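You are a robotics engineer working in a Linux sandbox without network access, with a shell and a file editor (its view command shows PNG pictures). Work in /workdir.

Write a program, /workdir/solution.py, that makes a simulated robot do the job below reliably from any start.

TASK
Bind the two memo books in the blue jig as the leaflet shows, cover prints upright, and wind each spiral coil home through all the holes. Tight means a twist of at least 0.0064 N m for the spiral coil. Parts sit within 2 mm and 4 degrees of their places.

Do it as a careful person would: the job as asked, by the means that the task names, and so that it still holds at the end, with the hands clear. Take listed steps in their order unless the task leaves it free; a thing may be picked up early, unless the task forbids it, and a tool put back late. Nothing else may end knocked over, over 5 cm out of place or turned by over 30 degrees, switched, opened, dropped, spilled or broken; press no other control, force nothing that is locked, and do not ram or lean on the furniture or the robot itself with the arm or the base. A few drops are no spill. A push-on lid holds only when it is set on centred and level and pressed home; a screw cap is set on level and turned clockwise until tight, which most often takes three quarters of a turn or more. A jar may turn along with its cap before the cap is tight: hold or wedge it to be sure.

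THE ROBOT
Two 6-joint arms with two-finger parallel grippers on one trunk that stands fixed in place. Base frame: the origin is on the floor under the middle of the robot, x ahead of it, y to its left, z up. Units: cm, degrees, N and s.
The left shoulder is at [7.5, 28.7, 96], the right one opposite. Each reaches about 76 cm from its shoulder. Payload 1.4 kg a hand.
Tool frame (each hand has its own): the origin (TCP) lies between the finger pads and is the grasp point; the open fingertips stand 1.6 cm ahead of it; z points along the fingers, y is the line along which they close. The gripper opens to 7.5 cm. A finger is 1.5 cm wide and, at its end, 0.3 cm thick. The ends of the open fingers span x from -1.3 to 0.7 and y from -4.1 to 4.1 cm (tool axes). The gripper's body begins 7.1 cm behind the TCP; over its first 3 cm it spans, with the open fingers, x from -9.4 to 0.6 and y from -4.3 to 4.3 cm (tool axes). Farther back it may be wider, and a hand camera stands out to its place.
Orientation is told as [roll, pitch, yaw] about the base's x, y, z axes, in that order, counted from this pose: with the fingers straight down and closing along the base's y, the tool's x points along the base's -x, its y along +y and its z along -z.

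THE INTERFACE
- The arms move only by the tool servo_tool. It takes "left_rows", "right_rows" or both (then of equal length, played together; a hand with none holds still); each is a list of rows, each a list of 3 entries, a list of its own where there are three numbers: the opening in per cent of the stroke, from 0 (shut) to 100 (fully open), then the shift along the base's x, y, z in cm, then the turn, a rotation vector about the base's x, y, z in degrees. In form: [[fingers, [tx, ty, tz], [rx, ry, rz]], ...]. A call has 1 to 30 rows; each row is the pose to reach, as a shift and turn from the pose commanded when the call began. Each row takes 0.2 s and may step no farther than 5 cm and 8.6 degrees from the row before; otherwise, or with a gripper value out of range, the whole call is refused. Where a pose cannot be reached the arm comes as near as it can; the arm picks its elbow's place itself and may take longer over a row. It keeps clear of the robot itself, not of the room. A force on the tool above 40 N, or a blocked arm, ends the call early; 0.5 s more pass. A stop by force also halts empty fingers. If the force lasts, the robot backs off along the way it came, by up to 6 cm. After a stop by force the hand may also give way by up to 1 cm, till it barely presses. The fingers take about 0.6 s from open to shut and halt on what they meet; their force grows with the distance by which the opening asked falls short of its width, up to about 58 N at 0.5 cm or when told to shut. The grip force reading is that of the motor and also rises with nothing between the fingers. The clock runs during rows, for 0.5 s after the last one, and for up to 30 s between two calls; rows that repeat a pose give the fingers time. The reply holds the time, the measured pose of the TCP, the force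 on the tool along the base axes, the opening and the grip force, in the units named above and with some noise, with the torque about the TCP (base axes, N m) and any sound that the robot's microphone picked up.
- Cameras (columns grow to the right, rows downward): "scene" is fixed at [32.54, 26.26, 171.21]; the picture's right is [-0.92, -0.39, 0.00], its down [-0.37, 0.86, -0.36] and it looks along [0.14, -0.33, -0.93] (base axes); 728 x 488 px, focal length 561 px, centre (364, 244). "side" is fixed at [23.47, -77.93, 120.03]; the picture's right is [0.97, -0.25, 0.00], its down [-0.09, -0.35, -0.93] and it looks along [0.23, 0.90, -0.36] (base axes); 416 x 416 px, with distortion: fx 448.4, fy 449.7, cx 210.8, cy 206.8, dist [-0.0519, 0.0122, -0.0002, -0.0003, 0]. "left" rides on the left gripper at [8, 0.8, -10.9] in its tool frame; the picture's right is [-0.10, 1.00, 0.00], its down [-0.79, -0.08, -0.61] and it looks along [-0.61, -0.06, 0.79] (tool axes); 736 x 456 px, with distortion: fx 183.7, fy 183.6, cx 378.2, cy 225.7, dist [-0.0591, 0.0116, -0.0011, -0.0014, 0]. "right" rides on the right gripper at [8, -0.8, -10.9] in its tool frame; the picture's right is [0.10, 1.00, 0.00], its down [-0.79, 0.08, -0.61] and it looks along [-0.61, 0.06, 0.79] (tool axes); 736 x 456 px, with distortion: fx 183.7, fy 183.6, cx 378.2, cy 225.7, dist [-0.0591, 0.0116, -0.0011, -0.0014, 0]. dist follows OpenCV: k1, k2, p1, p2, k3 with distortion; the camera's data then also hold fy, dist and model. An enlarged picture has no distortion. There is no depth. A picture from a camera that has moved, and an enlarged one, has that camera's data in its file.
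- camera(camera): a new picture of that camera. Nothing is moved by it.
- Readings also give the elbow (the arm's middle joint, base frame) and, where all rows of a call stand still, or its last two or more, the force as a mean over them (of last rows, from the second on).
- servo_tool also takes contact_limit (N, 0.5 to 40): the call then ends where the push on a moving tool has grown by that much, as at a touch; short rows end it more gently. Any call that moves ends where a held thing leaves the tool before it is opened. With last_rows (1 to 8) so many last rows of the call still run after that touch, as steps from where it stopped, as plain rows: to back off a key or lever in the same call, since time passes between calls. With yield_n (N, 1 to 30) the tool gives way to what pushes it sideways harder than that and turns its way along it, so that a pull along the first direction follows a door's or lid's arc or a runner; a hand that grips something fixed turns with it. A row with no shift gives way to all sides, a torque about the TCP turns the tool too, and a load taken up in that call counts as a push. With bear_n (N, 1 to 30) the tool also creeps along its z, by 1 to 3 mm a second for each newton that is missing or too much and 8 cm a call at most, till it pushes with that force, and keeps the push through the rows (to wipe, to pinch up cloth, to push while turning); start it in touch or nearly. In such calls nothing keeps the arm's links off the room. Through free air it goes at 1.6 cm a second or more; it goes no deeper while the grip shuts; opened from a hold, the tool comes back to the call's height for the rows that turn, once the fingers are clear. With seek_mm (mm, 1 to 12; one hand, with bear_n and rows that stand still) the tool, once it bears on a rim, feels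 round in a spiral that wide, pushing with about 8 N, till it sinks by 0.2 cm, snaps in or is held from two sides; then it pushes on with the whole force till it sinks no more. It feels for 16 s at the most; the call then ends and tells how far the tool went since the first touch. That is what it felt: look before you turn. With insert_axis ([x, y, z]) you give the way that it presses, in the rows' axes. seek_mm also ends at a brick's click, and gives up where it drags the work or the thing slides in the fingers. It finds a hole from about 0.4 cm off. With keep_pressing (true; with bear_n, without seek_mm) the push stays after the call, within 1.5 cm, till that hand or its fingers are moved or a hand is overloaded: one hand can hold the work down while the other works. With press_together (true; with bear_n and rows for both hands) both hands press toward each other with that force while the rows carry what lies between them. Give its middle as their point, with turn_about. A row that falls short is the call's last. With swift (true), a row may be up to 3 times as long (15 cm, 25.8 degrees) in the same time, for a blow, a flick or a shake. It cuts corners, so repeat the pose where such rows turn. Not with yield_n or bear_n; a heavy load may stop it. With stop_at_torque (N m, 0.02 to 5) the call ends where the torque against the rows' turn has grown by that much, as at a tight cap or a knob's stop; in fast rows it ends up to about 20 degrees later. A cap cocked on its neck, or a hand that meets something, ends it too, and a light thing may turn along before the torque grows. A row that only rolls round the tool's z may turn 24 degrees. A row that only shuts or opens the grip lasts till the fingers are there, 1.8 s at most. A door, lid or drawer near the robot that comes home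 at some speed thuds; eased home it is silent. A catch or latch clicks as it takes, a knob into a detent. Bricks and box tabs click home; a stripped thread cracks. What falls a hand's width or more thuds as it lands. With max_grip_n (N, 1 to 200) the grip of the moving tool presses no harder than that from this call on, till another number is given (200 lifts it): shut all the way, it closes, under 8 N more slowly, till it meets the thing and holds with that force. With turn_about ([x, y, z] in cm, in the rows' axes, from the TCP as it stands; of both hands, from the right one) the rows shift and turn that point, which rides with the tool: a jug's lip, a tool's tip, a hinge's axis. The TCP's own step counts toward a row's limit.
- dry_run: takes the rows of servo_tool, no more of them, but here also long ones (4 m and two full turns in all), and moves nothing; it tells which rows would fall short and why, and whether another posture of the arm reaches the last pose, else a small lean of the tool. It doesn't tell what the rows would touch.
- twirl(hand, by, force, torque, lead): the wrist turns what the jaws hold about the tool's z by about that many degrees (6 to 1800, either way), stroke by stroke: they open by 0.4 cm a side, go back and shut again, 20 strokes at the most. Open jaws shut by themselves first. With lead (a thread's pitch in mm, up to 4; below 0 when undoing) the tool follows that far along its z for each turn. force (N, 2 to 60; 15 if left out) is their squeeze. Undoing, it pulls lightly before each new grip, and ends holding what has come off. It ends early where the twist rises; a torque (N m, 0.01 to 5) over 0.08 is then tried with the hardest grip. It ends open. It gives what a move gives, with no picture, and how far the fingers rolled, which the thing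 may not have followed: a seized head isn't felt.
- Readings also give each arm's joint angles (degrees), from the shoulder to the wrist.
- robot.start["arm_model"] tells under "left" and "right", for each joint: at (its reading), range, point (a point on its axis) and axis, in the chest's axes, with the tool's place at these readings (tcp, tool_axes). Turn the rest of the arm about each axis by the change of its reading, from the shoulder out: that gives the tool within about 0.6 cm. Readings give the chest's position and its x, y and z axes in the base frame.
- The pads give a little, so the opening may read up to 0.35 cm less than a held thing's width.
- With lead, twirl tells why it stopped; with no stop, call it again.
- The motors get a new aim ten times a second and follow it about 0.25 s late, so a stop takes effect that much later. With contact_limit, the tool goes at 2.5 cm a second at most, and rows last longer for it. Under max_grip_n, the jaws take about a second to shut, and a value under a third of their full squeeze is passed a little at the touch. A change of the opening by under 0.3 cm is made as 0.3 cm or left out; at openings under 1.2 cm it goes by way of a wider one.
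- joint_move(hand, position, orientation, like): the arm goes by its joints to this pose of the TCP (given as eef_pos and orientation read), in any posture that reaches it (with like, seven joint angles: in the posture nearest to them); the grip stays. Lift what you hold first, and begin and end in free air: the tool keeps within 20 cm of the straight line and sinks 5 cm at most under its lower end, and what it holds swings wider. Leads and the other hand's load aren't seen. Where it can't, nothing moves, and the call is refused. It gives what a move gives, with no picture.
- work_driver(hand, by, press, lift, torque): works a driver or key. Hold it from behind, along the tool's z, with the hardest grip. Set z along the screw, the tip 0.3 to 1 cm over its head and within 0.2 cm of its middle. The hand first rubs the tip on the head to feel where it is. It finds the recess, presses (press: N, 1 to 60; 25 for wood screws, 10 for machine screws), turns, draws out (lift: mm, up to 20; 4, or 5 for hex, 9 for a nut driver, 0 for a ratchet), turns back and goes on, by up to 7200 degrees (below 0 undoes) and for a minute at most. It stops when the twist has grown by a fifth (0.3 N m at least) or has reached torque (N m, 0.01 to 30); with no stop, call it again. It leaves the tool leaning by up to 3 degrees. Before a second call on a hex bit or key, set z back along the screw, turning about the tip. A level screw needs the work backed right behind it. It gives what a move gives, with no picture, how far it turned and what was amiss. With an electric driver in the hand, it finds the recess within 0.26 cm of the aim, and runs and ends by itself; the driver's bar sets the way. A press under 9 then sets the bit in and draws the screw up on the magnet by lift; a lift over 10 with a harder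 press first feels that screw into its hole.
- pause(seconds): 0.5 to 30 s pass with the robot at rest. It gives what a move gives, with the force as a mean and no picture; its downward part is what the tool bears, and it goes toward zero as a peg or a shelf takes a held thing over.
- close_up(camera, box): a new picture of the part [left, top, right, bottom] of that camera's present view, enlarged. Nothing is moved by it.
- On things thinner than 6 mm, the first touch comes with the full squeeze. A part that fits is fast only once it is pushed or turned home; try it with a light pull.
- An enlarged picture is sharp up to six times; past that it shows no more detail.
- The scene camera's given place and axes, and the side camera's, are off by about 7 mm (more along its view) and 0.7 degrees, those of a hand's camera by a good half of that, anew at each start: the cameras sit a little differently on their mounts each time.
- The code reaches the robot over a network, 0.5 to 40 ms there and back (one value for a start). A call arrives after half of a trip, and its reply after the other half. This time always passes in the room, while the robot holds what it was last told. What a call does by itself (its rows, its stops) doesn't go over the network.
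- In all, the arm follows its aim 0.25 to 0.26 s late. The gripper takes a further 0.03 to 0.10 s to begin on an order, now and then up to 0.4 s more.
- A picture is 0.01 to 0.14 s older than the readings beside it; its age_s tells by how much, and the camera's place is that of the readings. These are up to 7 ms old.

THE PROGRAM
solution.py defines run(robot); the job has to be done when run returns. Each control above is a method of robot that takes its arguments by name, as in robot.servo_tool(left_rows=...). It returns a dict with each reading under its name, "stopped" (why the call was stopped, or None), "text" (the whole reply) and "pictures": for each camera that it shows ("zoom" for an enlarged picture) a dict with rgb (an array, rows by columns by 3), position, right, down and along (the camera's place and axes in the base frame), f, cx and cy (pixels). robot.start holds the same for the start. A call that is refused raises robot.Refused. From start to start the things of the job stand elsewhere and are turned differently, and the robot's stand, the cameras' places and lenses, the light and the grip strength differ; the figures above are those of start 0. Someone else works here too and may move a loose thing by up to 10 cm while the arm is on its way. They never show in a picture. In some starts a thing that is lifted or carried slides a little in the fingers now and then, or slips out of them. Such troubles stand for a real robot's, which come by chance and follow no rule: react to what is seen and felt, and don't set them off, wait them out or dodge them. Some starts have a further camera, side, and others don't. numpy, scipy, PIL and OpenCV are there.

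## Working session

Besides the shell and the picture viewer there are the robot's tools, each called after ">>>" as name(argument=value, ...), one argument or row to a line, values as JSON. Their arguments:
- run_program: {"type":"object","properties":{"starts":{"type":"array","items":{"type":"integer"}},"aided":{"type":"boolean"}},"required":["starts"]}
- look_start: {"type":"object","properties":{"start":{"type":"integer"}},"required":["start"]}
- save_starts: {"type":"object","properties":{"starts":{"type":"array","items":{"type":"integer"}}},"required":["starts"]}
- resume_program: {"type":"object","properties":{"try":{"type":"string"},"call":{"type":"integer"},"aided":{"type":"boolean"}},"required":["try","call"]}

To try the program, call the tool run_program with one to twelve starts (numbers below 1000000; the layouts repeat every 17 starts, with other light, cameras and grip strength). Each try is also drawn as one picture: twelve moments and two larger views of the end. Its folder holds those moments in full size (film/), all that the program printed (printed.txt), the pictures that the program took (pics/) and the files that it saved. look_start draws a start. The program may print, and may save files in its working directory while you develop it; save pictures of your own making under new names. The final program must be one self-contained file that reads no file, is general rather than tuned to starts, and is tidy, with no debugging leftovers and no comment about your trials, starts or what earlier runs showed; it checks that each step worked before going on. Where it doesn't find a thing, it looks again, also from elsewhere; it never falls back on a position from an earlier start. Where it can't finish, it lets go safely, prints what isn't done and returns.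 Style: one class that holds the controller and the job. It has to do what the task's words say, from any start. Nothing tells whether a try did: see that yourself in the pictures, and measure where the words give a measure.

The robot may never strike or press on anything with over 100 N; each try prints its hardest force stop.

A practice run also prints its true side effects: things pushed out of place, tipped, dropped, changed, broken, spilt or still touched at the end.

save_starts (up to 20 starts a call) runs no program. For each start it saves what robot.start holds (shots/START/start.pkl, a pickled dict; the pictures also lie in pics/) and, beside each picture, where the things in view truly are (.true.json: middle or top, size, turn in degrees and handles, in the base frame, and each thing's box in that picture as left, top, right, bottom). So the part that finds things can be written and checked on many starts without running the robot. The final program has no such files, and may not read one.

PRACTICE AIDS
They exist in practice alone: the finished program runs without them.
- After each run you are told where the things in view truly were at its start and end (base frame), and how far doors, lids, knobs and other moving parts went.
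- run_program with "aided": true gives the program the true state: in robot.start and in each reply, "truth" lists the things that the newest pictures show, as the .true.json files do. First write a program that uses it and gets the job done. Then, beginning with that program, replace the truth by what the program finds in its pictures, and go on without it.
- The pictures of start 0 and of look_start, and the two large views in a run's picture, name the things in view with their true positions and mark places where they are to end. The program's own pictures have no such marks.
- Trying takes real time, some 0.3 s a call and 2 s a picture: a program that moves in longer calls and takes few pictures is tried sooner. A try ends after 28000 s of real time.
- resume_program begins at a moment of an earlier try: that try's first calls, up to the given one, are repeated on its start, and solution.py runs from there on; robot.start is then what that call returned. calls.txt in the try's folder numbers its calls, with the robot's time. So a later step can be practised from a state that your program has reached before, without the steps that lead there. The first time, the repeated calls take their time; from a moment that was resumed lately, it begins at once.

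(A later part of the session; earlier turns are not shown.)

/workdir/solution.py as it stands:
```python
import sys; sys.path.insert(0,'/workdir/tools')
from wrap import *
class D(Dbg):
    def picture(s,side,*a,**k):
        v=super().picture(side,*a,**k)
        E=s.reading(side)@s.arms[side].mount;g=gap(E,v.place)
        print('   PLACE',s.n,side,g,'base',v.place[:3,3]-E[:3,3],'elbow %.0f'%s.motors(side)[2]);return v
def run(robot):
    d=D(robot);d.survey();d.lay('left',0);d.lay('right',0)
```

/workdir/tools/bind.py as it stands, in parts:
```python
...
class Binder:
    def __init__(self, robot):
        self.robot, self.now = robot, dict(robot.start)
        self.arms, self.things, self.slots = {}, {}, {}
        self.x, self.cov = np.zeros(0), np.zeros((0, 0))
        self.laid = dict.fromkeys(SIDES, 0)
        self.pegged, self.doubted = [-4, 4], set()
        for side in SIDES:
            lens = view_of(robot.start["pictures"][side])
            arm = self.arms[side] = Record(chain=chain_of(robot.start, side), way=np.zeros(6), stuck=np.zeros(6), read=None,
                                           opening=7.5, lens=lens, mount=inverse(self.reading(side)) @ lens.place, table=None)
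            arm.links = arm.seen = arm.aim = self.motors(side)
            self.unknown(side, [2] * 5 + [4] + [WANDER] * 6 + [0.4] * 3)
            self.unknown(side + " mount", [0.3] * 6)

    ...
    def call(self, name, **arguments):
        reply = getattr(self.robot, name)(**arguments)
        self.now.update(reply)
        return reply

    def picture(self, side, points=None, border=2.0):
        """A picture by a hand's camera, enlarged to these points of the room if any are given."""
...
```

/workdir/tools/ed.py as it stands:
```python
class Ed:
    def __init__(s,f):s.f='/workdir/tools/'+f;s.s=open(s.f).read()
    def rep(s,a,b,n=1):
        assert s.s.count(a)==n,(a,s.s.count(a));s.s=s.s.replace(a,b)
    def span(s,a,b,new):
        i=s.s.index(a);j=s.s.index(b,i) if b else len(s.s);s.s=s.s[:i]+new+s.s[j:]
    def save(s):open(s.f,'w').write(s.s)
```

```bash
cd /workdir; for r in runs/095_*; do echo $r; grep PLACE $r/log.txt | cut -c9-140; done
```

```text
runs/095_start118
 2 right [ 0.02  0.06 -0.01 -0.02 -0.03  0.03] base [0.02 0.02 0.05] elbow 91
 3 right [ 0.02  0.06 -0.   -0.02 -0.03  0.03] base [0.03 0.02 0.05] elbow 91
 5 left [ 0.04 -0.02  0.04 -0.09 -0.03  0.01] base [ 0.03  0.04 -0.04] elbow 91
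 6 left [ 0.04 -0.02  0.04 -0.11 -0.02  0.01] base [ 0.03  0.04 -0.04] elbow 91
 8 left [ 0.04 -0.02  0.02 -0.02 -0.05  0.05] base [ 0.02  0.04 -0.02] elbow 97
 9 left [-0.01 -0.03  0.01 -0.05 -0.05  0.07] base [-0.   -0.   -0.03] elbow 97
 11 left [-0.01 -0.04  0.01 -0.04  0.01  0.05] base [-0.01 -0.01 -0.04] elbow 119
 13 left [-0.03 -0.03 -0.06  0.04 -0.06  0.1 ] base [-0.02  0.07 -0.01] elbow 109
 15 left [-0.03 -0.06 -0.05  0.03 -0.06  0.05] base [-0.01  0.06 -0.04] elbow 109
 17 left [ 0.01  0.   -0.02 -0.02 -0.05  0.02] base [-0.01  0.01  0.02] elbow 101
 18 left [-0.   -0.   -0.03 -0.01 -0.01 -0.02] base [-0.02 -0.    0.02] elbow 101
 20 right [ 0.01  0.07 -0.03 -0.02 -0.03 -0.01] base [0.01 0.01 0.07] elbow 91
 22 right [ 0.17  0.13  0.06  0.08 -0.05 -0.1 ] base [-0.2   0.09  0.03] elbow 91
 24 right [ 0.18  0.2   0.09  0.09 -0.07 -0.12] base [-0.23  0.14  0.07] elbow 91
 26 right [ 0.01  0.03  0.02  0.04 -0.03  0.02] base [0.04 0.01 0.01] elbow 79
 27 right [ 0.03  0.03  0.01  0.01 -0.04  0.07] base [0.03 0.03 0.02] elbow 79
 30 left [ 0.01  0.01  0.02 -0.01 -0.01  0.08] base [ 0.02  0.   -0.01] elbow 95
 31 left [-0.04 -0.01 -0.01 -0.03  0.2   0.11] base [-0.02 -0.04  0.  ] elbow 95
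 35 left [ 0.   -0.01 -0.05  0.01 -0.04  0.04] base [-0.01  0.04  0.01] elbow 102
 37 left [-0.04 -0.04 -0.04  0.01 -0.07  0.05] base [-0.06  0.03 -0.02] elbow 104
 44 left [-0.02 -0.07 -0.04 -0.02 -0.02  0.12] base [ 0.01  0.07 -0.05] elbow 94
 45 right [ 0.12  0.13  0.01  0.1  -0.13 -0.07] base [-0.05  0.12  0.12] elbow 109
 47 right [ 0.11  0.1   0.01  0.   -0.14 -0.08] base [-0.06  0.11  0.09] elbow 109
 48 left [-0.06 -0.04 -0.05  0.04  0.02  0.11] base [-0.04  0.06 -0.04] elbow 95
 51 left [-0.06 -0.02 -0.06  0.07 -0.04  0.08] base [-0.05  0.07 -0.01] elbow 98
 52 right [ 0.12  0.1   0.    0.01 -0.14 -0.08] base [-0.07  0.11  0.09] elbow 109
 58 left [-0.04 -0.05 -0.07  0.07 -0.1   0.07] base [-0.02  0.08 -0.03] elbow 91
 63 left [-0.   -0.   -0.02  0.01  0.05  0.08] base [-0.02  0.01  0.  ] elbow 119
 66 right [ 0.19  0.13  0.08  0.09 -0.04 -0.09] base [-0.14  0.18  0.09] elbow 113
 68 right [ 0.2   0.08  0.03  0.04 -0.07 -0.05] base [-0.17  0.12  0.06] elbow 116
 74 right [ 0.22  0.16  0.06  0.09 -0.09 -0.1 ] base [-0.24  0.11  0.07] elbow 73
 75 left [-0.01 -0.02 -0.   -0.08 -0.    0.06] base [-0.01  0.   -0.02] elbow 120
 77 left [ 0.01 -0.01 -0.01 -0.07 -0.09  0.07] base [ 0.    0.02 -0.01] elbow 120
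 78 right [ 0.19  0.17  0.05  0.1  -0.11 -0.06] base [-0.23  0.11  0.08] elbow 72
 81 right [ 0.21  0.19  0.06  0.12 -0.13 -0.08] base [-0.25  0.11  0.1 ] elbow 78
 82 left [-0.01 -0.01  0.01 -0.    0.02  0.08] base [-0.   -0.02 -0.01] elbow 120
 88 right [ 0.17  0.19  0.1   0.12 -0.06 -0.12] base [-0.21  0.15  0.08] elbow 68
 93 right [ 0.09  0.12  0.01  0.04 -0.03 -0.05] base [-0.04  0.09  0.12] elbow 108
runs/095_start123
 2 left [-0.01  0.03  0.03 -0.08 -0.   -0.01] base [ 0.04 -0.01  0.01] elbow 91
 3 left [-0.01  0.03  0.03 -0.09  0.   -0.01] base [ 0.04 -0.01  0.01] elbow 91
 5 right [ 0.03  0.06  0.01  0.   -0.03 -0.03] base [0.04 0.04 0.05] elbow 91
 6 right [ 0.03  0.07  0.02 -0.02 -0.03 -0.02] base [0.05 0.04 0.05] elbow 91
 8 left [-0.01  0.05  0.02 -0.11 -0.03  0.01] base [ 0.04 -0.02  0.03] elbow 97
 9 left [-0.01  0.05  0.02 -0.11 -0.02  0.01] base [ 0.04 -0.02  0.03] elbow 97
 11 left [-0.05  0.04 -0.   -0.04  0.01 -0.05] base [-0.03 -0.04  0.03] elbow 102
 13 left [-0.1   0.05  0.01 -0.14  0.   -0.01] base [-0.11 -0.02  0.  ] elbow 77
 15 left [-0.09  0.09  0.02 -0.07  0.05 -0.01] base [-0.11 -0.04  0.04] elbow 77
 17 left [-0.03  0.01  0.02 -0.04  0.03  0.06] base [ 0.02 -0.03 -0.01] elbow 82
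 18 left [-0.03  0.    0.02 -0.03  0.08  0.02] base [ 0.01 -0.03 -0.01] elbow 82
 20 right [ 0.02  0.06  0.01 -0.02 -0.01 -0.02] base [0.04 0.02 0.05] elbow 91
 22 right [ 0.16  0.04 -0.06 -0.03 -0.05  0.  ] base [-0.17 -0.06  0.  ] elbow 56
 24 right [ 0.16  0.03 -0.08  0.    0.05 -0.02] base [-0.17 -0.08 -0.  ] elbow 55
 26 right [ 0.04  0.07 -0.02 -0.01 -0.02 -0.01] base [0.03 0.05 0.06] elbow 55
 27 right [ 0.07  0.08 -0.04 -0.07 -0.09  0.09] base [0.02 0.08 0.08] elbow 55
 30 left [-0.01 -0.01  0.02 -0.05  0.05  0.07] base [ 0.   -0.01 -0.02] elbow 72
 31 left [-0.01  0.01  0.01 -0.05  0.07  0.07] base [ 0.01 -0.01 -0.01] elbow 72
 36 left [-0.13  0.04 -0.   -0.11 -0.06 -0.04] base [-0.13 -0.01  0.04] elbow 70
 38 left [-0.12  0.05  0.05 -0.03  0.02 -0.03] base [-0.12 -0.06  0.02] elbow 73
 45 left [-0.1   0.05  0.02 -0.11 -0.03 -0.  ] base [-0.11 -0.03 -0.  ] elbow 64
 46 right [ 0.07  0.06 -0.06  0.04 -0.   -0.05] base [-0.08  0.03  0.07] elbow 95
 48 right [ 0.06  0.06 -0.07  0.04 -0.   -0.05] base [-0.09  0.02  0.07] elbow 95
 49 left [-0.06  0.03  0.02 -0.16  0.04  0.03] base [-0.07 -0.03 -0.01] elbow 63
 53 left [-0.1   0.06  0.03 -0.12  0.07 -0.04] base [-0.11 -0.04  0.01] elbow 67
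 54 right [ 0.05  0.05 -0.07  0.01  0.   -0.05] base [-0.08  0.01  0.06] elbow 95
 60 left [-0.1   0.06  0.01 -0.11 -0.02 -0.01] base [-0.11 -0.02  0.02] elbow 42
 65 left [-0.04  0.02  0.02 -0.08  0.   -0.03] base [-0.01 -0.05  0.01] elbow 105
 69 right [ 0.17  0.07 -0.07 -0.03 -0.02 -0.05] base [-0.16 -0.1   0.06] elbow 36
 71 right [ 0.24  0.1  -0.07  0.01 -0.08 -0.06] base [-0.24 -0.11  0.07] elbow 42
 78 right [ 0.17  0.08 -0.06  0.05 -0.06 -0.09] base [-0.19 -0.05  0.01] elbow 64
 79 left [-0.05  0.03  0.01 -0.07  0.02 -0.04] base [-0.02 -0.05  0.02] elbow 105
 81 left [-0.04  0.01  0.01 -0.07  0.02 -0.04] base [-0.01 -0.04  0.  ] elbow 105
 82 right [ 0.13  0.08 -0.08 -0.   -0.   -0.07] base [-0.15 -0.08  0.02] elbow 63
 88 right [ 0.15  0.09 -0.06  0.03  0.01 -0.07] base [-0.17 -0.06  0.02] elbow 68
 89 left [-0.03  0.02  0.01 -0.07 -0.03 -0.01] base [-0.01 -0.03  0.01] elbow 105
 95 right [ 0.17  0.08 -0.1  -0.02 -0.01 -0.04] base [-0.19 -0.08  0.03] elbow 39
 100 right [ 0.09  0.05 -0.07  0.03 -0.02 -0.06] base [-0.1   0.03  0.06] elbow 94
```

```bash
cd /workdir/tools; python3 - <<'E'
from ed import Ed
e=Ed('bind.py')
e.rep('''        self.now.update(reply)
        return reply
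''','''        self.now.update(reply)
        self.stale = name in ("camera", "close_up")
        return reply
''')
e.rep('''        arm = self.arms[side]
        if points is None:
''','''        arm = self.arms[side]
        if self.stale:
            self.call("pause", seconds=0.5)          # an arm may creep on, and a picture comes without readings
        if points is None:
''')
e.rep('''        self.robot, self.now = robot, dict(robot.start)
''','''        self.robot, self.now, self.stale = robot, dict(robot.start), False
''')
e.save()
e=Ed('wrap.py')
e.rep("n=0;k=0;","stale=False;n=0;k=0;")
e.save()
E
cd /workdir; for r in 117 130; do awk '/hover/{c++} c>=2' runs/094_start$r/log.txt | sed '/caught/q' | cut -c1-150; done
```

```text
== hover right call 422 t=788.9
   rake 426 -0.3 [-0.15 -0.33 -0.  ] 
   rake 427 0.55 [-0.22  0.44 -0.08] 
   rake 428 -0.55 [-0.04 -0.12 -0.18] 
   rake 429 0.44066315685638935 [-0.12  0.09 -0.3 ] 
   rake 430 -0.6651746195626023 [-0.01 -0.11 -0.23] 
   edge 7.58 [ 0.03 -0.07  0.65]
   fit242 r right sheet [ 0.02 -0.07 -0.01  0.14  0.09 -0.07] sd [4.   1.36 0.87 1.37 3.94 4.31] share 0.51 surprise 1 
   fit243 r right load [ 0.01 -0.02  0.01  0.15  0.18  0.  ] sd [0.05 0.06 0.01 0.43 0.45 4.46] share 0.82 surprise 0 
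   ends244 [-0.07 -0.01] score 80
   fit245 l right sheet [-0.06 -0.03 -0.14  0.37 -0.14 -0.1 ] sd [0.97 3.63 0.38 0.72 0.4  1.96] share 0.51 surprise 5 
   fit246 l right load [-0.01  0.    0.01 -0.06  0.    0.  ] sd [0.32 0.21 0.02 0.74 1.22 4.47] share 0.18 surprise 0 BAD
   rake 437 -0.5 [-0.29 -0.15  0.12] 
   rake 438 0.55 [-0.11  0.28 -0.23] 
   rake 439 -0.55 [-0.05  0.03 -0.13] 
   rake 440 0.5531271573113643 [-0.09  0.22 -0.21] 
   rake 441 -0.7642531516328502 [-0.09 -0.03 -0.1 ] 
   rake 442 0.5971833617521183 [ 0.02  0.25 -0.24] 
   rake 443 -0.9382648668446694 [ 0.   -0.05 -0.09] 
   rake 444 0.6167413493745958 [ 0.08  0.28 -0.25] 
   rake 445 -1.1 [-0.02 -0.08 -0.07] 
   rake 446 0.6181499804628929 [ 0.17  0.31 -0.24] 
   rake 447 -1.1 [ 0.12 -0.09 -0.07] 
   rake 448 0.5956150604269569 [ 0.19  0.32 -0.25] 
   rake 449 -1.1 [ 0.23 -0.06 -0.12] 
   rake 450 0.5641306325613383 [ 0.31  0.25 -0.26] 
   rake 451 -1.1 [ 0.27 -0.07 -0.14] 
   edge 8.4 [0.17 0.07 0.6 ]
== caught right call 458 t=865.7
== hover left call 407 t=755.5
   rake 411 -0.3 [-0.27 -0.34 -0.01] 
   rake 412 0.55 [-0.07  0.28  0.03] 
   rake 413 -0.55 [-0.24 -0.39 -0.07] 
   rake 414 0.5485516986315618 [0.04 0.24 0.07] 
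   rake 415 -0.47512066495960414 [-0.08 -0.04 -0.14] 
   rake 416 0.5767088611118538 [ 0.01  0.29 -0.28] 
   rake 417 -0.6405484334191283 [-0.04 -0.06 -0.18] 
   rake 418 0.5712674836983928 [ 0.01  0.29 -0.31] 
   rake 419 -0.7965688347705054 [ 0.07 -0.08 -0.19] 
   rake 420 0.5659665646729919 [ 0.09  0.27 -0.31] 
   rake 421 -0.9340263683878693 [ 0.08 -0.07 -0.25] 
   edge 7.44 [-0.08  0.06  1.11]
   fit241 l right sheet [ 0.15  0.1   0.19 -0.21 -0.16  0.23] sd [3.8  0.12 2.37 0.32 4.46 0.89] share 0.54 surprise 11 
   fit242 l left load [-0.02  0.01  0.03 -0.41 -0.19 -0.  ] sd [0.05 0.02 0.02 0.33 0.3  4.46] share 0.88 surprise 1 
   ends243 [-0.46 -0.2 ] score 111
   fit244 r right sheet [-0.12  0.14  0.   -0.25 -0.09  0.07] sd [1.11 2.03 0.3  1.   0.45 3.64] share 0.28 surprise 8 BAD
   fit245 r left load [-0.04  0.02  0.15  0.04 -0.2   0.  ] sd [0.12 0.18 0.01 0.52 0.55 4.47] share 0.89 surprise 3 
   rake 428 -0.5 [-0.32 -0.1  -0.43] 
   rake 429 0.55 [-0.23  0.19 -0.41] 
   rake 430 -0.55 [-0.26 -0.15 -0.38] 
   rake 431 0.6120963783912345 [-0.18  0.23 -0.41] 
   rake 432 -0.6382258963695484 [-0.15 -0.18 -0.38] 
   rake 433 0.64805836895301 [-0.01  0.26 -0.42] 
   rake 434 -0.7053777801388156 [-0.04 -0.16 -0.4 ] 
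   rake 435 0.6621591919200954 [ 0.01  0.26 -0.44] 
   rake 436 -0.7909518839562104 [-0.01 -0.16 -0.37] 
   rake 437 0.6789584958494372 [ 0.03  0.2  -0.39] 
   rake 438 -0.8754567456617937 [ 0.03 -0.14 -0.46] 
   edge 8.56 [-0.02 -0.04  0.57]
== caught left call 443 t=839.2
```

```bash
cd /workdir; ls; wc -l tools/base.py tools/bind.py; cat tools/build.py
```

```text
pics
runs
shots
solution.py
start0
tools
v
  465 tools/base.py
 1067 tools/bind.py
 1532 total
import ast,re,sys
base=open('/workdir/tools/base.py').read();src=open('/workdir/tools/bind.py').read().replace('from base import *\n','')
HOOKS={'note','mark','note_fit','note_ends','probe','probe2'}
drop=set()
for n in ast.walk(ast.parse(src)):
    if isinstance(n,ast.FunctionDef) and n.name in HOOKS:drop|=set(range(n.lineno,n.end_lineno+2))
    if isinstance(n,ast.Expr) and isinstance(n.value,ast.Call) and getattr(n.value.func,'attr','') in HOOKS:drop|=set(range(n.lineno,n.end_lineno+1))
    if isinstance(n,ast.Assign) and getattr(n.targets[0],'attr','')=='search':drop.add(n.lineno)
src='\n'.join(l for k,l in enumerate(src.split('\n'),1) if k not in drop)
head='''"""Bind two memo books in the blue jig: stack the sheets in its troughs, then wind a spiral coil into each.

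The hands' cameras measure the jig, the parts and the arms' own errors by fitting edge models to
their pictures; one Kalman filter holds all of it, and every move is worked out from that belief."""

'''
out=head+base+'\n\n# ---------------------------------------------------------------- the job\n'+src+'\n\ndef run(robot):\n    Binder(robot).work()\n'
ast.parse(out);open(sys.argv[1] if sys.argv[1:] else '/workdir/solution.py','w').write(out);print(out.count('\n'),'lines')
```

```bash
cd /workdir; cat tools/base.py
```

```text
from itertools import product
from types import SimpleNamespace as Record

import cv2
import numpy as np
from scipy.spatial import ConvexHull
from scipy.spatial.transform import Rotation

X, Y, Z = np.eye(3)


# ---------------------------------------------------------------- poses

def turn(vector):
    """Rotation matrix of a rotation vector in degrees."""
    return cv2.Rodrigues(np.radians(np.asarray(vector, float)))[0]


def turn_vector(matrix):
    return Rotation.from_matrix(matrix[:3, :3]).as_rotvec(degrees=True)


def pose(point=(0, 0, 0), axes=np.eye(3)):
    T = np.eye(4)
    T[:3, :3], T[:3, 3] = axes, point
    return T


def nudge(x):
    """Pose of a shift x[:3] and a turn x[3:6]."""
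    return pose(x[:3], turn(x[3:6]))


def gap(A, B):
    """The nudge that takes pose A to pose B, in A's axes."""
    D = inverse(A) @ B
    return np.r_[D[:3, 3], turn_vector(D)]


def inverse(T):
    return pose(-T[:3, 3] @ T[:3, :3], T[:3, :3].T)


def carry(T, points):
    return np.asarray(points, float) @ T[:3, :3].T + T[:3, 3]


def unit(v):
    return v / np.maximum(np.linalg.norm(v, axis=-1, keepdims=True), 1e-9)


def cheapest(options, penalty):
    """Of options (cost, *details), the one whose cost and penalty add up to the least."""
    best = (np.inf,)
    for cost, *details in sorted(options, key=lambda option: option[0]):
        if cost < best[0]:
            best = min(best, (cost + penalty(*details), *details), key=lambda option: option[0])
    return best


def slopes(function, x, step=0.01):
    """Value and Jacobian of a function."""
    value = function(x)
    return value, np.stack([(function(x + step * e) - value) / step for e in np.eye(len(x))], -1)


# ---------------------------------------------------------------- solids

def box(xs, ys, zs):
    return np.array([(x, y, z) for x in xs for y in ys for z in zs], float)


def within(planes, points, margin=0.0):
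    return np.any([(points @ p[:, :3].T + p[:, 3] < margin).all(1) for p in planes], 0)


def solid(parts, spacing=0.13, plain=False):
    """A union of convex parts [(corners, tint)], with points along its sharp edges, sparser along the long ones.

    Of a plain one, only the outline is looked for."""
    planes, rows = [], []
    for corners, tint in parts:
        corners = np.asarray(corners, float)
        faces = np.unique(ConvexHull(corners).equations.round(6), axis=0)
        planes.append(faces)
        on = np.abs(corners @ faces[:, :3].T + faces[:, 3]) < 1e-3
        for i, j in zip(*np.triu_indices(len(corners), 1)):
            both = faces[on[i] & on[j], :3]
            if len(both) == 2:
                run = corners[j] - corners[i]
                count = max(1, round(np.linalg.norm(run) ** 0.5 / spacing))
                rows += [(corners[i] + run * (k + 0.5) / count, unit(run), both[0], both[1], tint)
                         for k in range(count)]
    point, along, one, other, tint = map(np.array, zip(*rows))
    keep = np.ones(len(point), bool)
    for a, b in ((one, other), (other, one)):
        beyond = point + 0.03 * unit(b - a * (a * b).sum(1, keepdims=True))
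        keep &= ~within(planes, beyond - 0.005 * a) | within(planes, beyond + 0.01 * a)
    return Record(planes=planes, tints=[t for _, t in parts], corners=np.vstack([c for c, _ in parts]), wire=0,
                  plain=plain, point=point[keep], along=along[keep], one=one[keep], other=other[keep], tint=tint[keep])


def thinned(body, keep):
    """A body with only some of its edge points."""
    return Record(**{**vars(body), **{name: getattr(body, name)[keep] for name in ("point", "along", "one", "other", "tint")}})


def first_hit(body, eye, points, margin=0.0):
    """For rays from eye through points: how far (1 is at the point) the body is met, and in which tint."""
    rays = points - eye
    best, tint = np.full(len(points), np.inf), np.full(len(points), -1)
    for faces, own in zip(body.planes, body.tints):
        rate = rays @ faces[:, :3].T
        at = (margin - faces[:, :3] @ eye - faces[:, 3]) / np.where(rate == 0, 1e-9, rate)
        enter = np.where(rate < 0, at, 0).max(1).clip(0)
        hit = (enter < np.where(rate >= 0, at, np.inf).min(1)) & (enter < best)
        best[hit], tint[hit] = enter[hit], own
    return best, tint


# ---------------------------------------------------------------- pictures

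ANY, TABLE, BLUE, WOOD, YELLOW, RED, NEUTRAL, DARK, PALE = range(-1, 8)


def view_of(picture):
    u, _, v = np.linalg.svd(np.array([picture["right"], picture["down"], picture["along"]]).T)
    soft = cv2.GaussianBlur(picture["rgb"].astype(np.float32) + 6, (0, 0), 0.8)
    return Record(rgb=picture["rgb"], place=pose(picture["position"], u @ v), dist=picture.get("dist"),
                  f=np.array([picture["f"], picture.get("fy", picture["f"])]),
                  centre=np.array([picture["cx"], picture["cy"]]) - 0.5,
                  size=np.array(picture["rgb"].shape[1::-1]), soft=soft, log=np.log(soft), level=np.median(soft[::4, ::4]),
                  grain=np.median(np.linalg.norm(soft[::4, 2:] - soft[::4, :-2], axis=2)))


def project(view, points):
    """Pixels of points given in the camera's axes."""
    x = points[..., :2] / np.maximum(points[..., 2:], 0.3)
    if view.dist is not None:
        k1, k2, p1, p2, _ = view.dist
        a, b = x[..., 0], x[..., 1]
        r = a * a + b * b
        g = 1 + k1 * r + k2 * r * r
        x = np.stack([a * g + 2 * p1 * a * b + p2 * (r + 2 * a * a),
                      b * g + p1 * (r + 2 * b * b) + 2 * p2 * a * b], -1)
    return x * view.f + view.centre


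def read(image, pixels):
    pixels = pixels.astype(np.float32)
    return cv2.remap(image, pixels[..., 0], pixels[..., 1], cv2.INTER_LINEAR, borderMode=cv2.BORDER_REPLICATE)


def chroma(log):
    return log[..., [0, 2]] - log[..., [1]]


def table_chroma(view, points):
    """The table's colour in a picture, from points (in the camera's axes) that mostly lie on it."""
    pixel = project(view, points)
    pixel = pixel[(points[:, 2] > 2) & (pixel > 0).all(1) & (pixel < view.size).all(1)]
    c = chroma(read(view.log, pixel[None])[0])
    c = c[c.sum(1) < np.median(c.sum(1))]
    return np.median(c, 0)


def likeness(c, tint):
    """How well colours c (red and blue against the table's) suit a tint, 0 to 1."""
    a, b = c[..., 0], c[..., 1]
    x = {TABLE: 0.17 - np.hypot(a, b), BLUE: np.minimum(b - a - 0.33, -a - 0.08),
         WOOD: np.minimum(np.minimum(a - 0.15, a - b - 0.22), 0.1 - b), YELLOW: np.minimum(-0.2 - b, 0.34 - a),
         RED: np.minimum(a - 0.5, b - 0.1), NEUTRAL: np.minimum(0.3 - np.abs(a - b), a + b - 0.12)}[min(tint, NEUTRAL)]
    return 1 / (1 + np.exp(np.clip(-x / 0.04, -30, 30)))


def edge_points(view, body, place, others, limit):
    """The edge points of a body (place: its pose in the camera) that show, with the tints beside them."""
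    eye = inverse(place)[:3, 3]
    ray = eye - body.point
    faces = 1 if body.wire else sum((normal * ray).sum(1) > 0 for normal in (body.one, body.other))
    facing = faces == 1 if body.plain else faces > 0
    seen = carry(place, body.point)
    pixel = project(view, seen)
    pick = np.flatnonzero(facing & (seen[:, 2] > 2) & (pixel > 3).all(1) & (pixel < view.size - 4).all(1))
    pick = pick[first_hit(body, eye, body.point[pick], -0.01)[0] > 1]
    for other, at, margin in others:
        pick = pick[first_hit(other, inverse(at)[:3, 3], carry(inverse(at), seen[pick]), margin)[0] > 1]
    if len(pick) > limit:
        pick = pick[np.linspace(0, len(pick) - 1, limit).astype(int)]
    point = body.point[pick]
    out = unit(np.cross(body.along[pick], ray[pick]))
    run = unit(project(view, carry(place, point + 0.01 * body.along[pick])) - pixel[pick])
    normal = run[:, ::-1] * [-1, 1]
    out *= np.sign(((project(view, carry(place, point + 0.01 * out)) - pixel[pick]) * normal).sum(1))[:, None]
    if body.wire:
        flank = np.arange(len(pick)) % 2 * 2 - 1
        point = point + body.wire * out * flank[:, None]
        return point, project(view, carry(place, point)), normal * flank[:, None], [0 * flank + DARK, 0 * flank + ANY]
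    sides = []
    for sign in (-1, 1):
        beside = point + sign * out * 3 * seen[pick, 2:] / view.f[0]
        depth, tint = first_hit(body, eye, beside)
        for other, at, _ in others:
            d, t = first_hit(other, inverse(at)[:3, 3], carry(inverse(at) @ place, beside))
            depth, tint = np.minimum(d, depth), np.where(d < depth, t, tint)
        sides.append(tint)
    return point, pixel[pick], normal, sides


def edge_peaks(view, pixel, normal, sides, reach, count=6):
    """The likeliest edges across each point: their offsets in pixels and their weights."""
    steps = np.arange(-reach - 4, reach + 5.0)
    line = pixel[:, None] + steps[:, None] * normal[:, None]
    run = (normal[:, ::-1] * [-1, 1])[:, None]
    shade = sum(read(view.soft, line + k * run) for k in (-3, -1.5, 0, 1.5, 3)) / 5
    filled = np.minimum(cv2.morphologyEx(shade, cv2.MORPH_CLOSE, np.ones((1, 7), np.uint8)), 1.25 * shade)
    rows = (np.maximum(*sides) == PALE) & (np.minimum(*sides) == ANY)
    shade[rows] = filled[rows]                                                       # printed lines are no edges
    change, hue, colour = shade[:, 2:] - shade[:, :-2], unit(shade[:, 1:-1]), np.log(shade)
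    rise = np.linalg.norm(2 * change - hue * (change * hue).sum(2, keepdims=True), axis=2)      # hue counts twice
    before, here, after = rise[:, 2:-4], rise[:, 3:-3], rise[:, 4:-2]
    strength = (here - 2 * view.grain) / (here + 0.08 * shade[:, 4:-4].mean(2))
    weight = ((here >= after) & (here > before)) * strength.clip(0)
    c, brighter = chroma(colour) - view.table, (colour[:, 7:-1] - colour[:, 1:-7]).mean(2)
    shadow = 0.7 * np.clip((0.5 - shade.mean(2) / view.level) / 0.12, 0, 1)         # too dark to show a colour
    for side, sign, near, far in ((sides[0], 1, np.s_[1:-7], np.s_[7:-1]), (sides[1], -1, np.s_[7:-1], np.s_[1:-7])):
        weight[side == DARK] *= sign * brighter[side == DARK] > 0
        rows = (side == PALE) & (np.minimum(*sides) == BLUE)
        weight[rows] *= sign * brighter[rows] < 0.3
        for tint in set(side) - {ANY, DARK}:
            rows = side == tint
            behind = (tint == BLUE) | (tint == YELLOW) & (np.maximum(*sides)[rows, None] == PALE)
            weight[rows] *= 0.1 + 0.9 * np.maximum(likeness(c[rows, near], tint), shadow[rows, near] * behind)
            rows &= sides[0] != sides[1]
            if tint < NEUTRAL:
                weight[rows] *= 1 - 0.8 * likeness(c[rows, far], tint)
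    offset = steps[4:-4] + np.clip(0.5 * (before - after) / np.minimum(before - 2 * here + after, -1e-6), -0.5, 0.5)
    best = np.argsort(-weight, 1)[:, :count]
    return np.take_along_axis(offset, best, 1), np.take_along_axis(weight, best, 1)


def reach_of_colour(view, place, starts, way):
    """How far the colour of a flat face goes on from these points of it."""
    steps = np.arange(0, 3, 0.02)
    colour = read(view.log, project(view, carry(place, starts[:, None] + steps[:, None] * way)))
    change = np.median(np.linalg.norm(colour - np.median(colour[:, :10], (0, 1)), axis=2), 0)
    return steps[np.argmax(change > 0.45 * change.max())]


def settle(sights, x0, cov, tries=60, limit=450):
    """Find the unknowns x (prior x0, cov) with which the bodies' edges lie on those in the pictures.

    A sight is (view, body, function from x to the body's pose in the camera, other bodies that may hide it).
    Gives x, the information gained on it, and the share of the edges that were found."""
    random = np.random.default_rng(0)
    prior, x, spread = np.linalg.inv(cov), np.array(x0, float), cov
    gained, share = 0 * prior, 0.0
    for stage in range(4):
        found = []
        for view, body, place, others in sights:
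            point, pixel, normal, sides = edge_points(view, body, place(x), others(x), limit)
            if len(point) >= 5:
                J = slopes(lambda v: (project(view, carry(place(v), point)) * normal).sum(1), x)[1]
                reach = int(np.clip(2.5 * np.percentile(np.sqrt(((J @ spread) * J).sum(1)), 80), 5, 110))
                found.append((J, *edge_peaks(view, pixel, normal, sides, reach), np.full(len(J), reach)))
        if not found:
            return np.array(x0, float), 0 * prior, 0.0
        J, offset, weight, reach = (np.concatenate(part).astype(np.float32) for part in zip(*found))
        step = random.multivariate_normal(0 * x, spread, tries if reach.max() > 6 else 1)
        step[0] = 0
        for width in np.geomspace(max(reach.mean() / 4, 1.5), 0.9, 12):
            miss = offset - (step @ J.T).astype(np.float32)[..., None]
            pull = weight * np.exp(-0.5 * (miss / width) ** 2)
            total = pull.sum(2)
            trust = 0.3 / width ** 2 / (total + 0.15)
            gained = np.einsum("kn,ni,nj->kij", total * trust, J, J, optimize=True)
            away = x + step - x0
            score = 0.3 * np.log(total + 0.15).sum(1) - 0.5 * ((away @ prior) * away).sum(1)
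            step += np.linalg.solve(gained + prior, (((pull * miss).sum(2) * trust) @ J - away @ prior)[..., None])[..., 0]
            best = np.argsort(-score)[:max(1, int(len(step) * 0.8))]
            step, gained, total = step[best], gained[best], total[best]
        x, gained, share = x + step[0], gained[0], float((total[0] > 0.15).mean())
        spread = np.linalg.inv(prior + gained / (300, 30, 3, 1)[stage])
    return x, gained, share


# ---------------------------------------------------------------- the things of the job

LEAN = 15.0
SHEET = (12.7, 7.6)


def station(k):
    """A trough of the jig: x into its back wall, y from its end stop to the holes, z up the wall."""
    return pose((-0.43, -14.35 + 15.5 * k, 1.55), turn(Y * LEAN))


def jig():
    """The jig, with few points on the edges of its plate, which are bevelled."""
    parts = [(box((-3.95, 3.95), (-15.85, 15.85), (0.02, 0.75)), NEUTRAL)]
    for k in (0, 1):
        low = lambda x: (x * np.sin(np.radians(LEAN)) - 0.8) / np.cos(np.radians(LEAN))
        local = [box((0, 0.82), (-0.82, 11.24), (0, 4.97)),
                 [(x, y, z) for x in (-1.87, 0.82) for y in (-0.82, 13.97) for z in (0, low(x))],
                 [(x, y, z) for y in (-0.82, 11.24)
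                  for x, z in ((-1.24, 0), (-1.87, 0), (-1.87, 1.28), (-1.64, 1.28), (-1.24, 0.64))],
                 [(x, y, z) for x in (0, -1.24)
                  for y, z in ((-0.82, 0), (0, 0), (0, 2.27), (-0.41, 2.97), (-0.82, 2.97))],
                 [(x, y, z) for y in (1.77, 8.8) for x, z in ((0.82, low(0.82)), (0.82, 4.12), (3.14, low(3.14)))]]
        parts += [(carry(station(k), corners), BLUE) for corners in local]
    body = solid(parts)
    return thinned(body, (body.tint == BLUE) | (np.arange(len(body.tint)) % 3 == 0))


THICK = (0.2, 0.4, 0.4, 0.2)          # back board, squared block, ruled block, cover


def sheet_tint(side, layer):
    return (PALE, YELLOW, PALE, RED if side == "left" else DARK)[layer]


def sheet_parts(side, layer, T=np.eye(4)):
    """A sheet: x toward its back, y toward its holes, z up from the middle of its lower edge. A cover's back is pale."""
    t, tint = THICK[layer] / 2, sheet_tint(side, layer)
    plies = [((-t, t - 0.035), tint), ((t - 0.035, t), PALE)] if layer == 3 else [((-t, t), tint)]
    return [(carry(T, box(xs, (-6.35, 6.35), (0, 7.6))), tint) for xs, tint in plies]


def slot(layer):
    return pose((5.4 - 3.6 * layer, 0, 0.6))


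def rack(side, taken):
    """A rack with the sheets that are still in it."""
    sheets = [part for k in range(taken, 4) for part in sheet_parts(side, k, slot(k))]
    return solid([(box((-6.9, 6.9), (-5, 5), (0.02, 2.6)), WOOD)] + sheets, plain=not sheets)


def post(radius, low, high):
    angles = np.arange(8) * np.pi / 4
    return np.array([(radius * np.cos(a), radius * np.sin(a), z) for a in angles for z in (low, high)])


def peg_board():
    return solid([(box((-2.5, 2.5), (-7, 7), (0.02, 1.2)), WOOD)], plain=True)


PITCH, COIL_RADIUS, WIRE_LENGTH = 0.847, 0.8, 9.64
MOUTH = (0.44, 6.36, 7.6)             # where a coil's axis meets the top of a book, in the cover's axes


def helix(heights):
    angle = 2 * np.pi * np.asarray(heights) / PITCH
    return np.stack([COIL_RADIUS * np.cos(angle), COIL_RADIUS * np.sin(angle), heights], -1)


def coil(foot=0.0):
    """A spiral coil that begins at some height of a fixed screw line."""
    heights = foot + np.arange(0.4, WIRE_LENGTH - 0.4, PITCH / 40)
    return Record(planes=[], tints=[], corners=post(0.9, foot, foot + 9.8), wire=0.08, plain=True, foot=foot, point=helix(heights),
                  along=unit(helix(heights + 0.001) - helix(heights)))


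def wire_evidence(view, place, heights, others):
    """For heights along a coil's screw line: 1 where the picture shows wire, -1 where it shows none."""
    core = carry(place, helix(heights))
    pixel = project(view, core)
    across = unit(project(view, carry(place, helix(heights + 0.001))) - pixel)[:, ::-1] * [-1, 1]
    light = view.log.mean(2)
    shade = [read(light, (pixel + k * across * view.f[0] / core[:, 2:])[None])[0] for k in (-0.17, -0.04, 0, 0.04, 0.17)]
    middle = np.min(shade[1:4], 0)
    ridge = np.minimum(shade[0], shade[4]) - middle
    shown = (core[:, 2] > 2) & (pixel > 3).all(1) & (pixel < view.size - 4).all(1)
    for other, at, margin in others:
        shown &= first_hit(other, inverse(at)[:3, 3], carry(inverse(at), core), margin)[0] > 1
    wire = shown & (ridge > 0.25)
    if wire.sum() < 20:
        return 0 * heights
    bright = np.clip((middle - np.percentile(middle[wire], 80) - 0.3) / 0.25, 0, 1)
    return shown * (np.clip((ridge - 0.1) / 0.2, 0, 1) * (1 - bright) - bright * (ridge < 0.25))


def finger_parts(opening, rows=3):
    cuts = [(1.6, (-0.78, 0.49), 0.3), (-1.42, (-2.83, 0.73), 0.63), (-3.5, (-4.24, 0.86), 1.42), (-7.1, (-6.7, 1), 3.0)]
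    return [([(x, s * (opening / 2 + y), z) for z, xs, w in cuts[k:k + 2] for x in xs for y in (0, w)], NEUTRAL)
            for s in (-1, 1) for k in range(rows)]


def hand_parts(opening):
    return finger_parts(opening) + [(box((-9.4, 0.8), (-4.5, 4.5), (-10, -6.9)), NEUTRAL),
                                    (box((-8.5, -0.5), (-4, 4), (-26, -10)), NEUTRAL)]


def seek(view, camera, body, level, xs, ys, yaws, covers=(), count=3):
    """The places on the table (x, y, yaw) where a picture's colours suit a body best, with their scores."""
    colour = chroma(cv2.GaussianBlur(view.log, (0, 0), 1)) - view.table
    tints = sorted({TABLE, *body.tints})
    maps = np.dstack([likeness(colour, tint) for tint in tints]).astype(np.float32)
    hidden = np.zeros(maps.shape[:2], np.uint8)
    for corners in covers:
        cv2.fillConvexPoly(hidden, cv2.convexHull(project(view, corners).clip(-3000, 3000).astype(np.int32)), 1)
    maps[hidden > 0] = 0.3
    random = np.random.default_rng(0)
    low, high = body.corners.min(0), body.corners.max(0)
    probes = random.uniform(low - [1.5, 1.5, 0], high + [1.5, 1.5, 0], (260, 3))
    grid = np.stack(np.meshgrid(np.arange(*xs, 0.8), np.arange(*ys, 0.8), level), -1).reshape(-1, 3)
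    cells = np.unique(grid // 12, axis=0, return_inverse=True)[1].ravel()
    C, found = inverse(camera), []
    for yaw in yaws:
        R = turn(Z * yaw)
        for cell in range(cells.max() + 1):
            spots = grid[cells == cell]
            tint = first_hit(body, (camera[:3, 3] - spots.mean(0)) @ R, probes)[1].clip(TABLE)
            weight = np.array([0.3 if t >= NEUTRAL else 1 for t in tint]) / np.sqrt(np.bincount(tint)[tint] + 10)
            pixels = project(view, carry(C, spots)[:, None] + probes @ R.T @ C[:3, :3].T).astype(np.float32)
            seen = cv2.remap(maps, pixels[..., 0], pixels[..., 1], cv2.INTER_NEAREST, borderValue=[0.25] * 4)
            score = seen[:, np.arange(len(tint)), np.searchsorted(tints, tint)] @ weight / weight.sum()
            found.append((score.max(), *spots[score.argmax(), :2], yaw))
    best = []
    for row in sorted(found, reverse=True):
        if len(best) < count and all(np.hypot(row[1] - b[1], row[2] - b[2]) > 2.5 or abs(row[3] - b[3]) > 15 for b in best):
            best.append(row)
    return best


# ---------------------------------------------------------------- arms

STRETCH = np.array([1, 1, 9, 1, 1, 1])          # the elbow keeps well clear of its stretched pose


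def chain_of(start, side):
    model, used = start["arm_model"][side], [0, 1, 3, 4, 5, 6]
    chest = pose(start["chest position"], np.array(start["chest axes"]).T)
    u, _, v = np.linalg.svd(chest[:3, :3] @ np.array(model["tool_axes"]).T)
    return Record(used=used, at=np.array(model["at"])[used], limits=np.array(model["range"])[used].T,
                  points=carry(chest, model["point"])[used], tool=pose(carry(chest, model["tcp"]), u @ v),
                  axes=unit(np.array(model["axis"])[used] @ chest[:3, :3].T))


def forward(chain, q):
    """The tool's pose, and each joint's point and axis."""
    T, points, axes = np.eye(4), [], []
    for point, axis, angle in zip(chain.points, chain.axes, q - chain.at):
        points.append(T[:3, :3] @ point + T[:3, 3])
        axes.append(T[:3, :3] @ axis)
        R = turn(axis * angle)
        T = T @ pose(point - R @ point, R)
    return T @ chain.tool, np.array(points), np.array(axes)


def solve(chain, goal, q, margin=0.0, rounds=40):
    """The joint angles near q that bring the tool to a pose, and by how much they miss it."""
    low, high = chain.limits[0] + margin * STRETCH, chain.limits[1] - margin
    for _ in range(rounds):
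        T, points, axes = forward(chain, q)
        miss = np.r_[goal[:3, 3] - T[:3, 3], 7 * np.radians(turn_vector(goal[:3, :3] @ T[:3, :3].T))]
        J = np.c_[np.cross(axes, T[:3, 3] - points), 7 * axes].T
        damping = (0.2 + 4 * min(np.linalg.norm(miss), 3)) * np.eye(6)
        step = np.linalg.solve(J.T @ J + damping, J.T @ miss)
        J[:, (q <= low) & (step < 0) | (q >= high) & (step > 0)] = 0
        step = np.degrees(np.linalg.solve(J.T @ J + damping, J.T @ miss))
        q, before = np.clip(q + step * 17 / max(17, np.abs(step).max()), low, high), q
        if np.abs(q - before).max() < 0.02:
            break
    return q, np.linalg.norm(miss * (1, 1, 1, 2, 2, 2))
```

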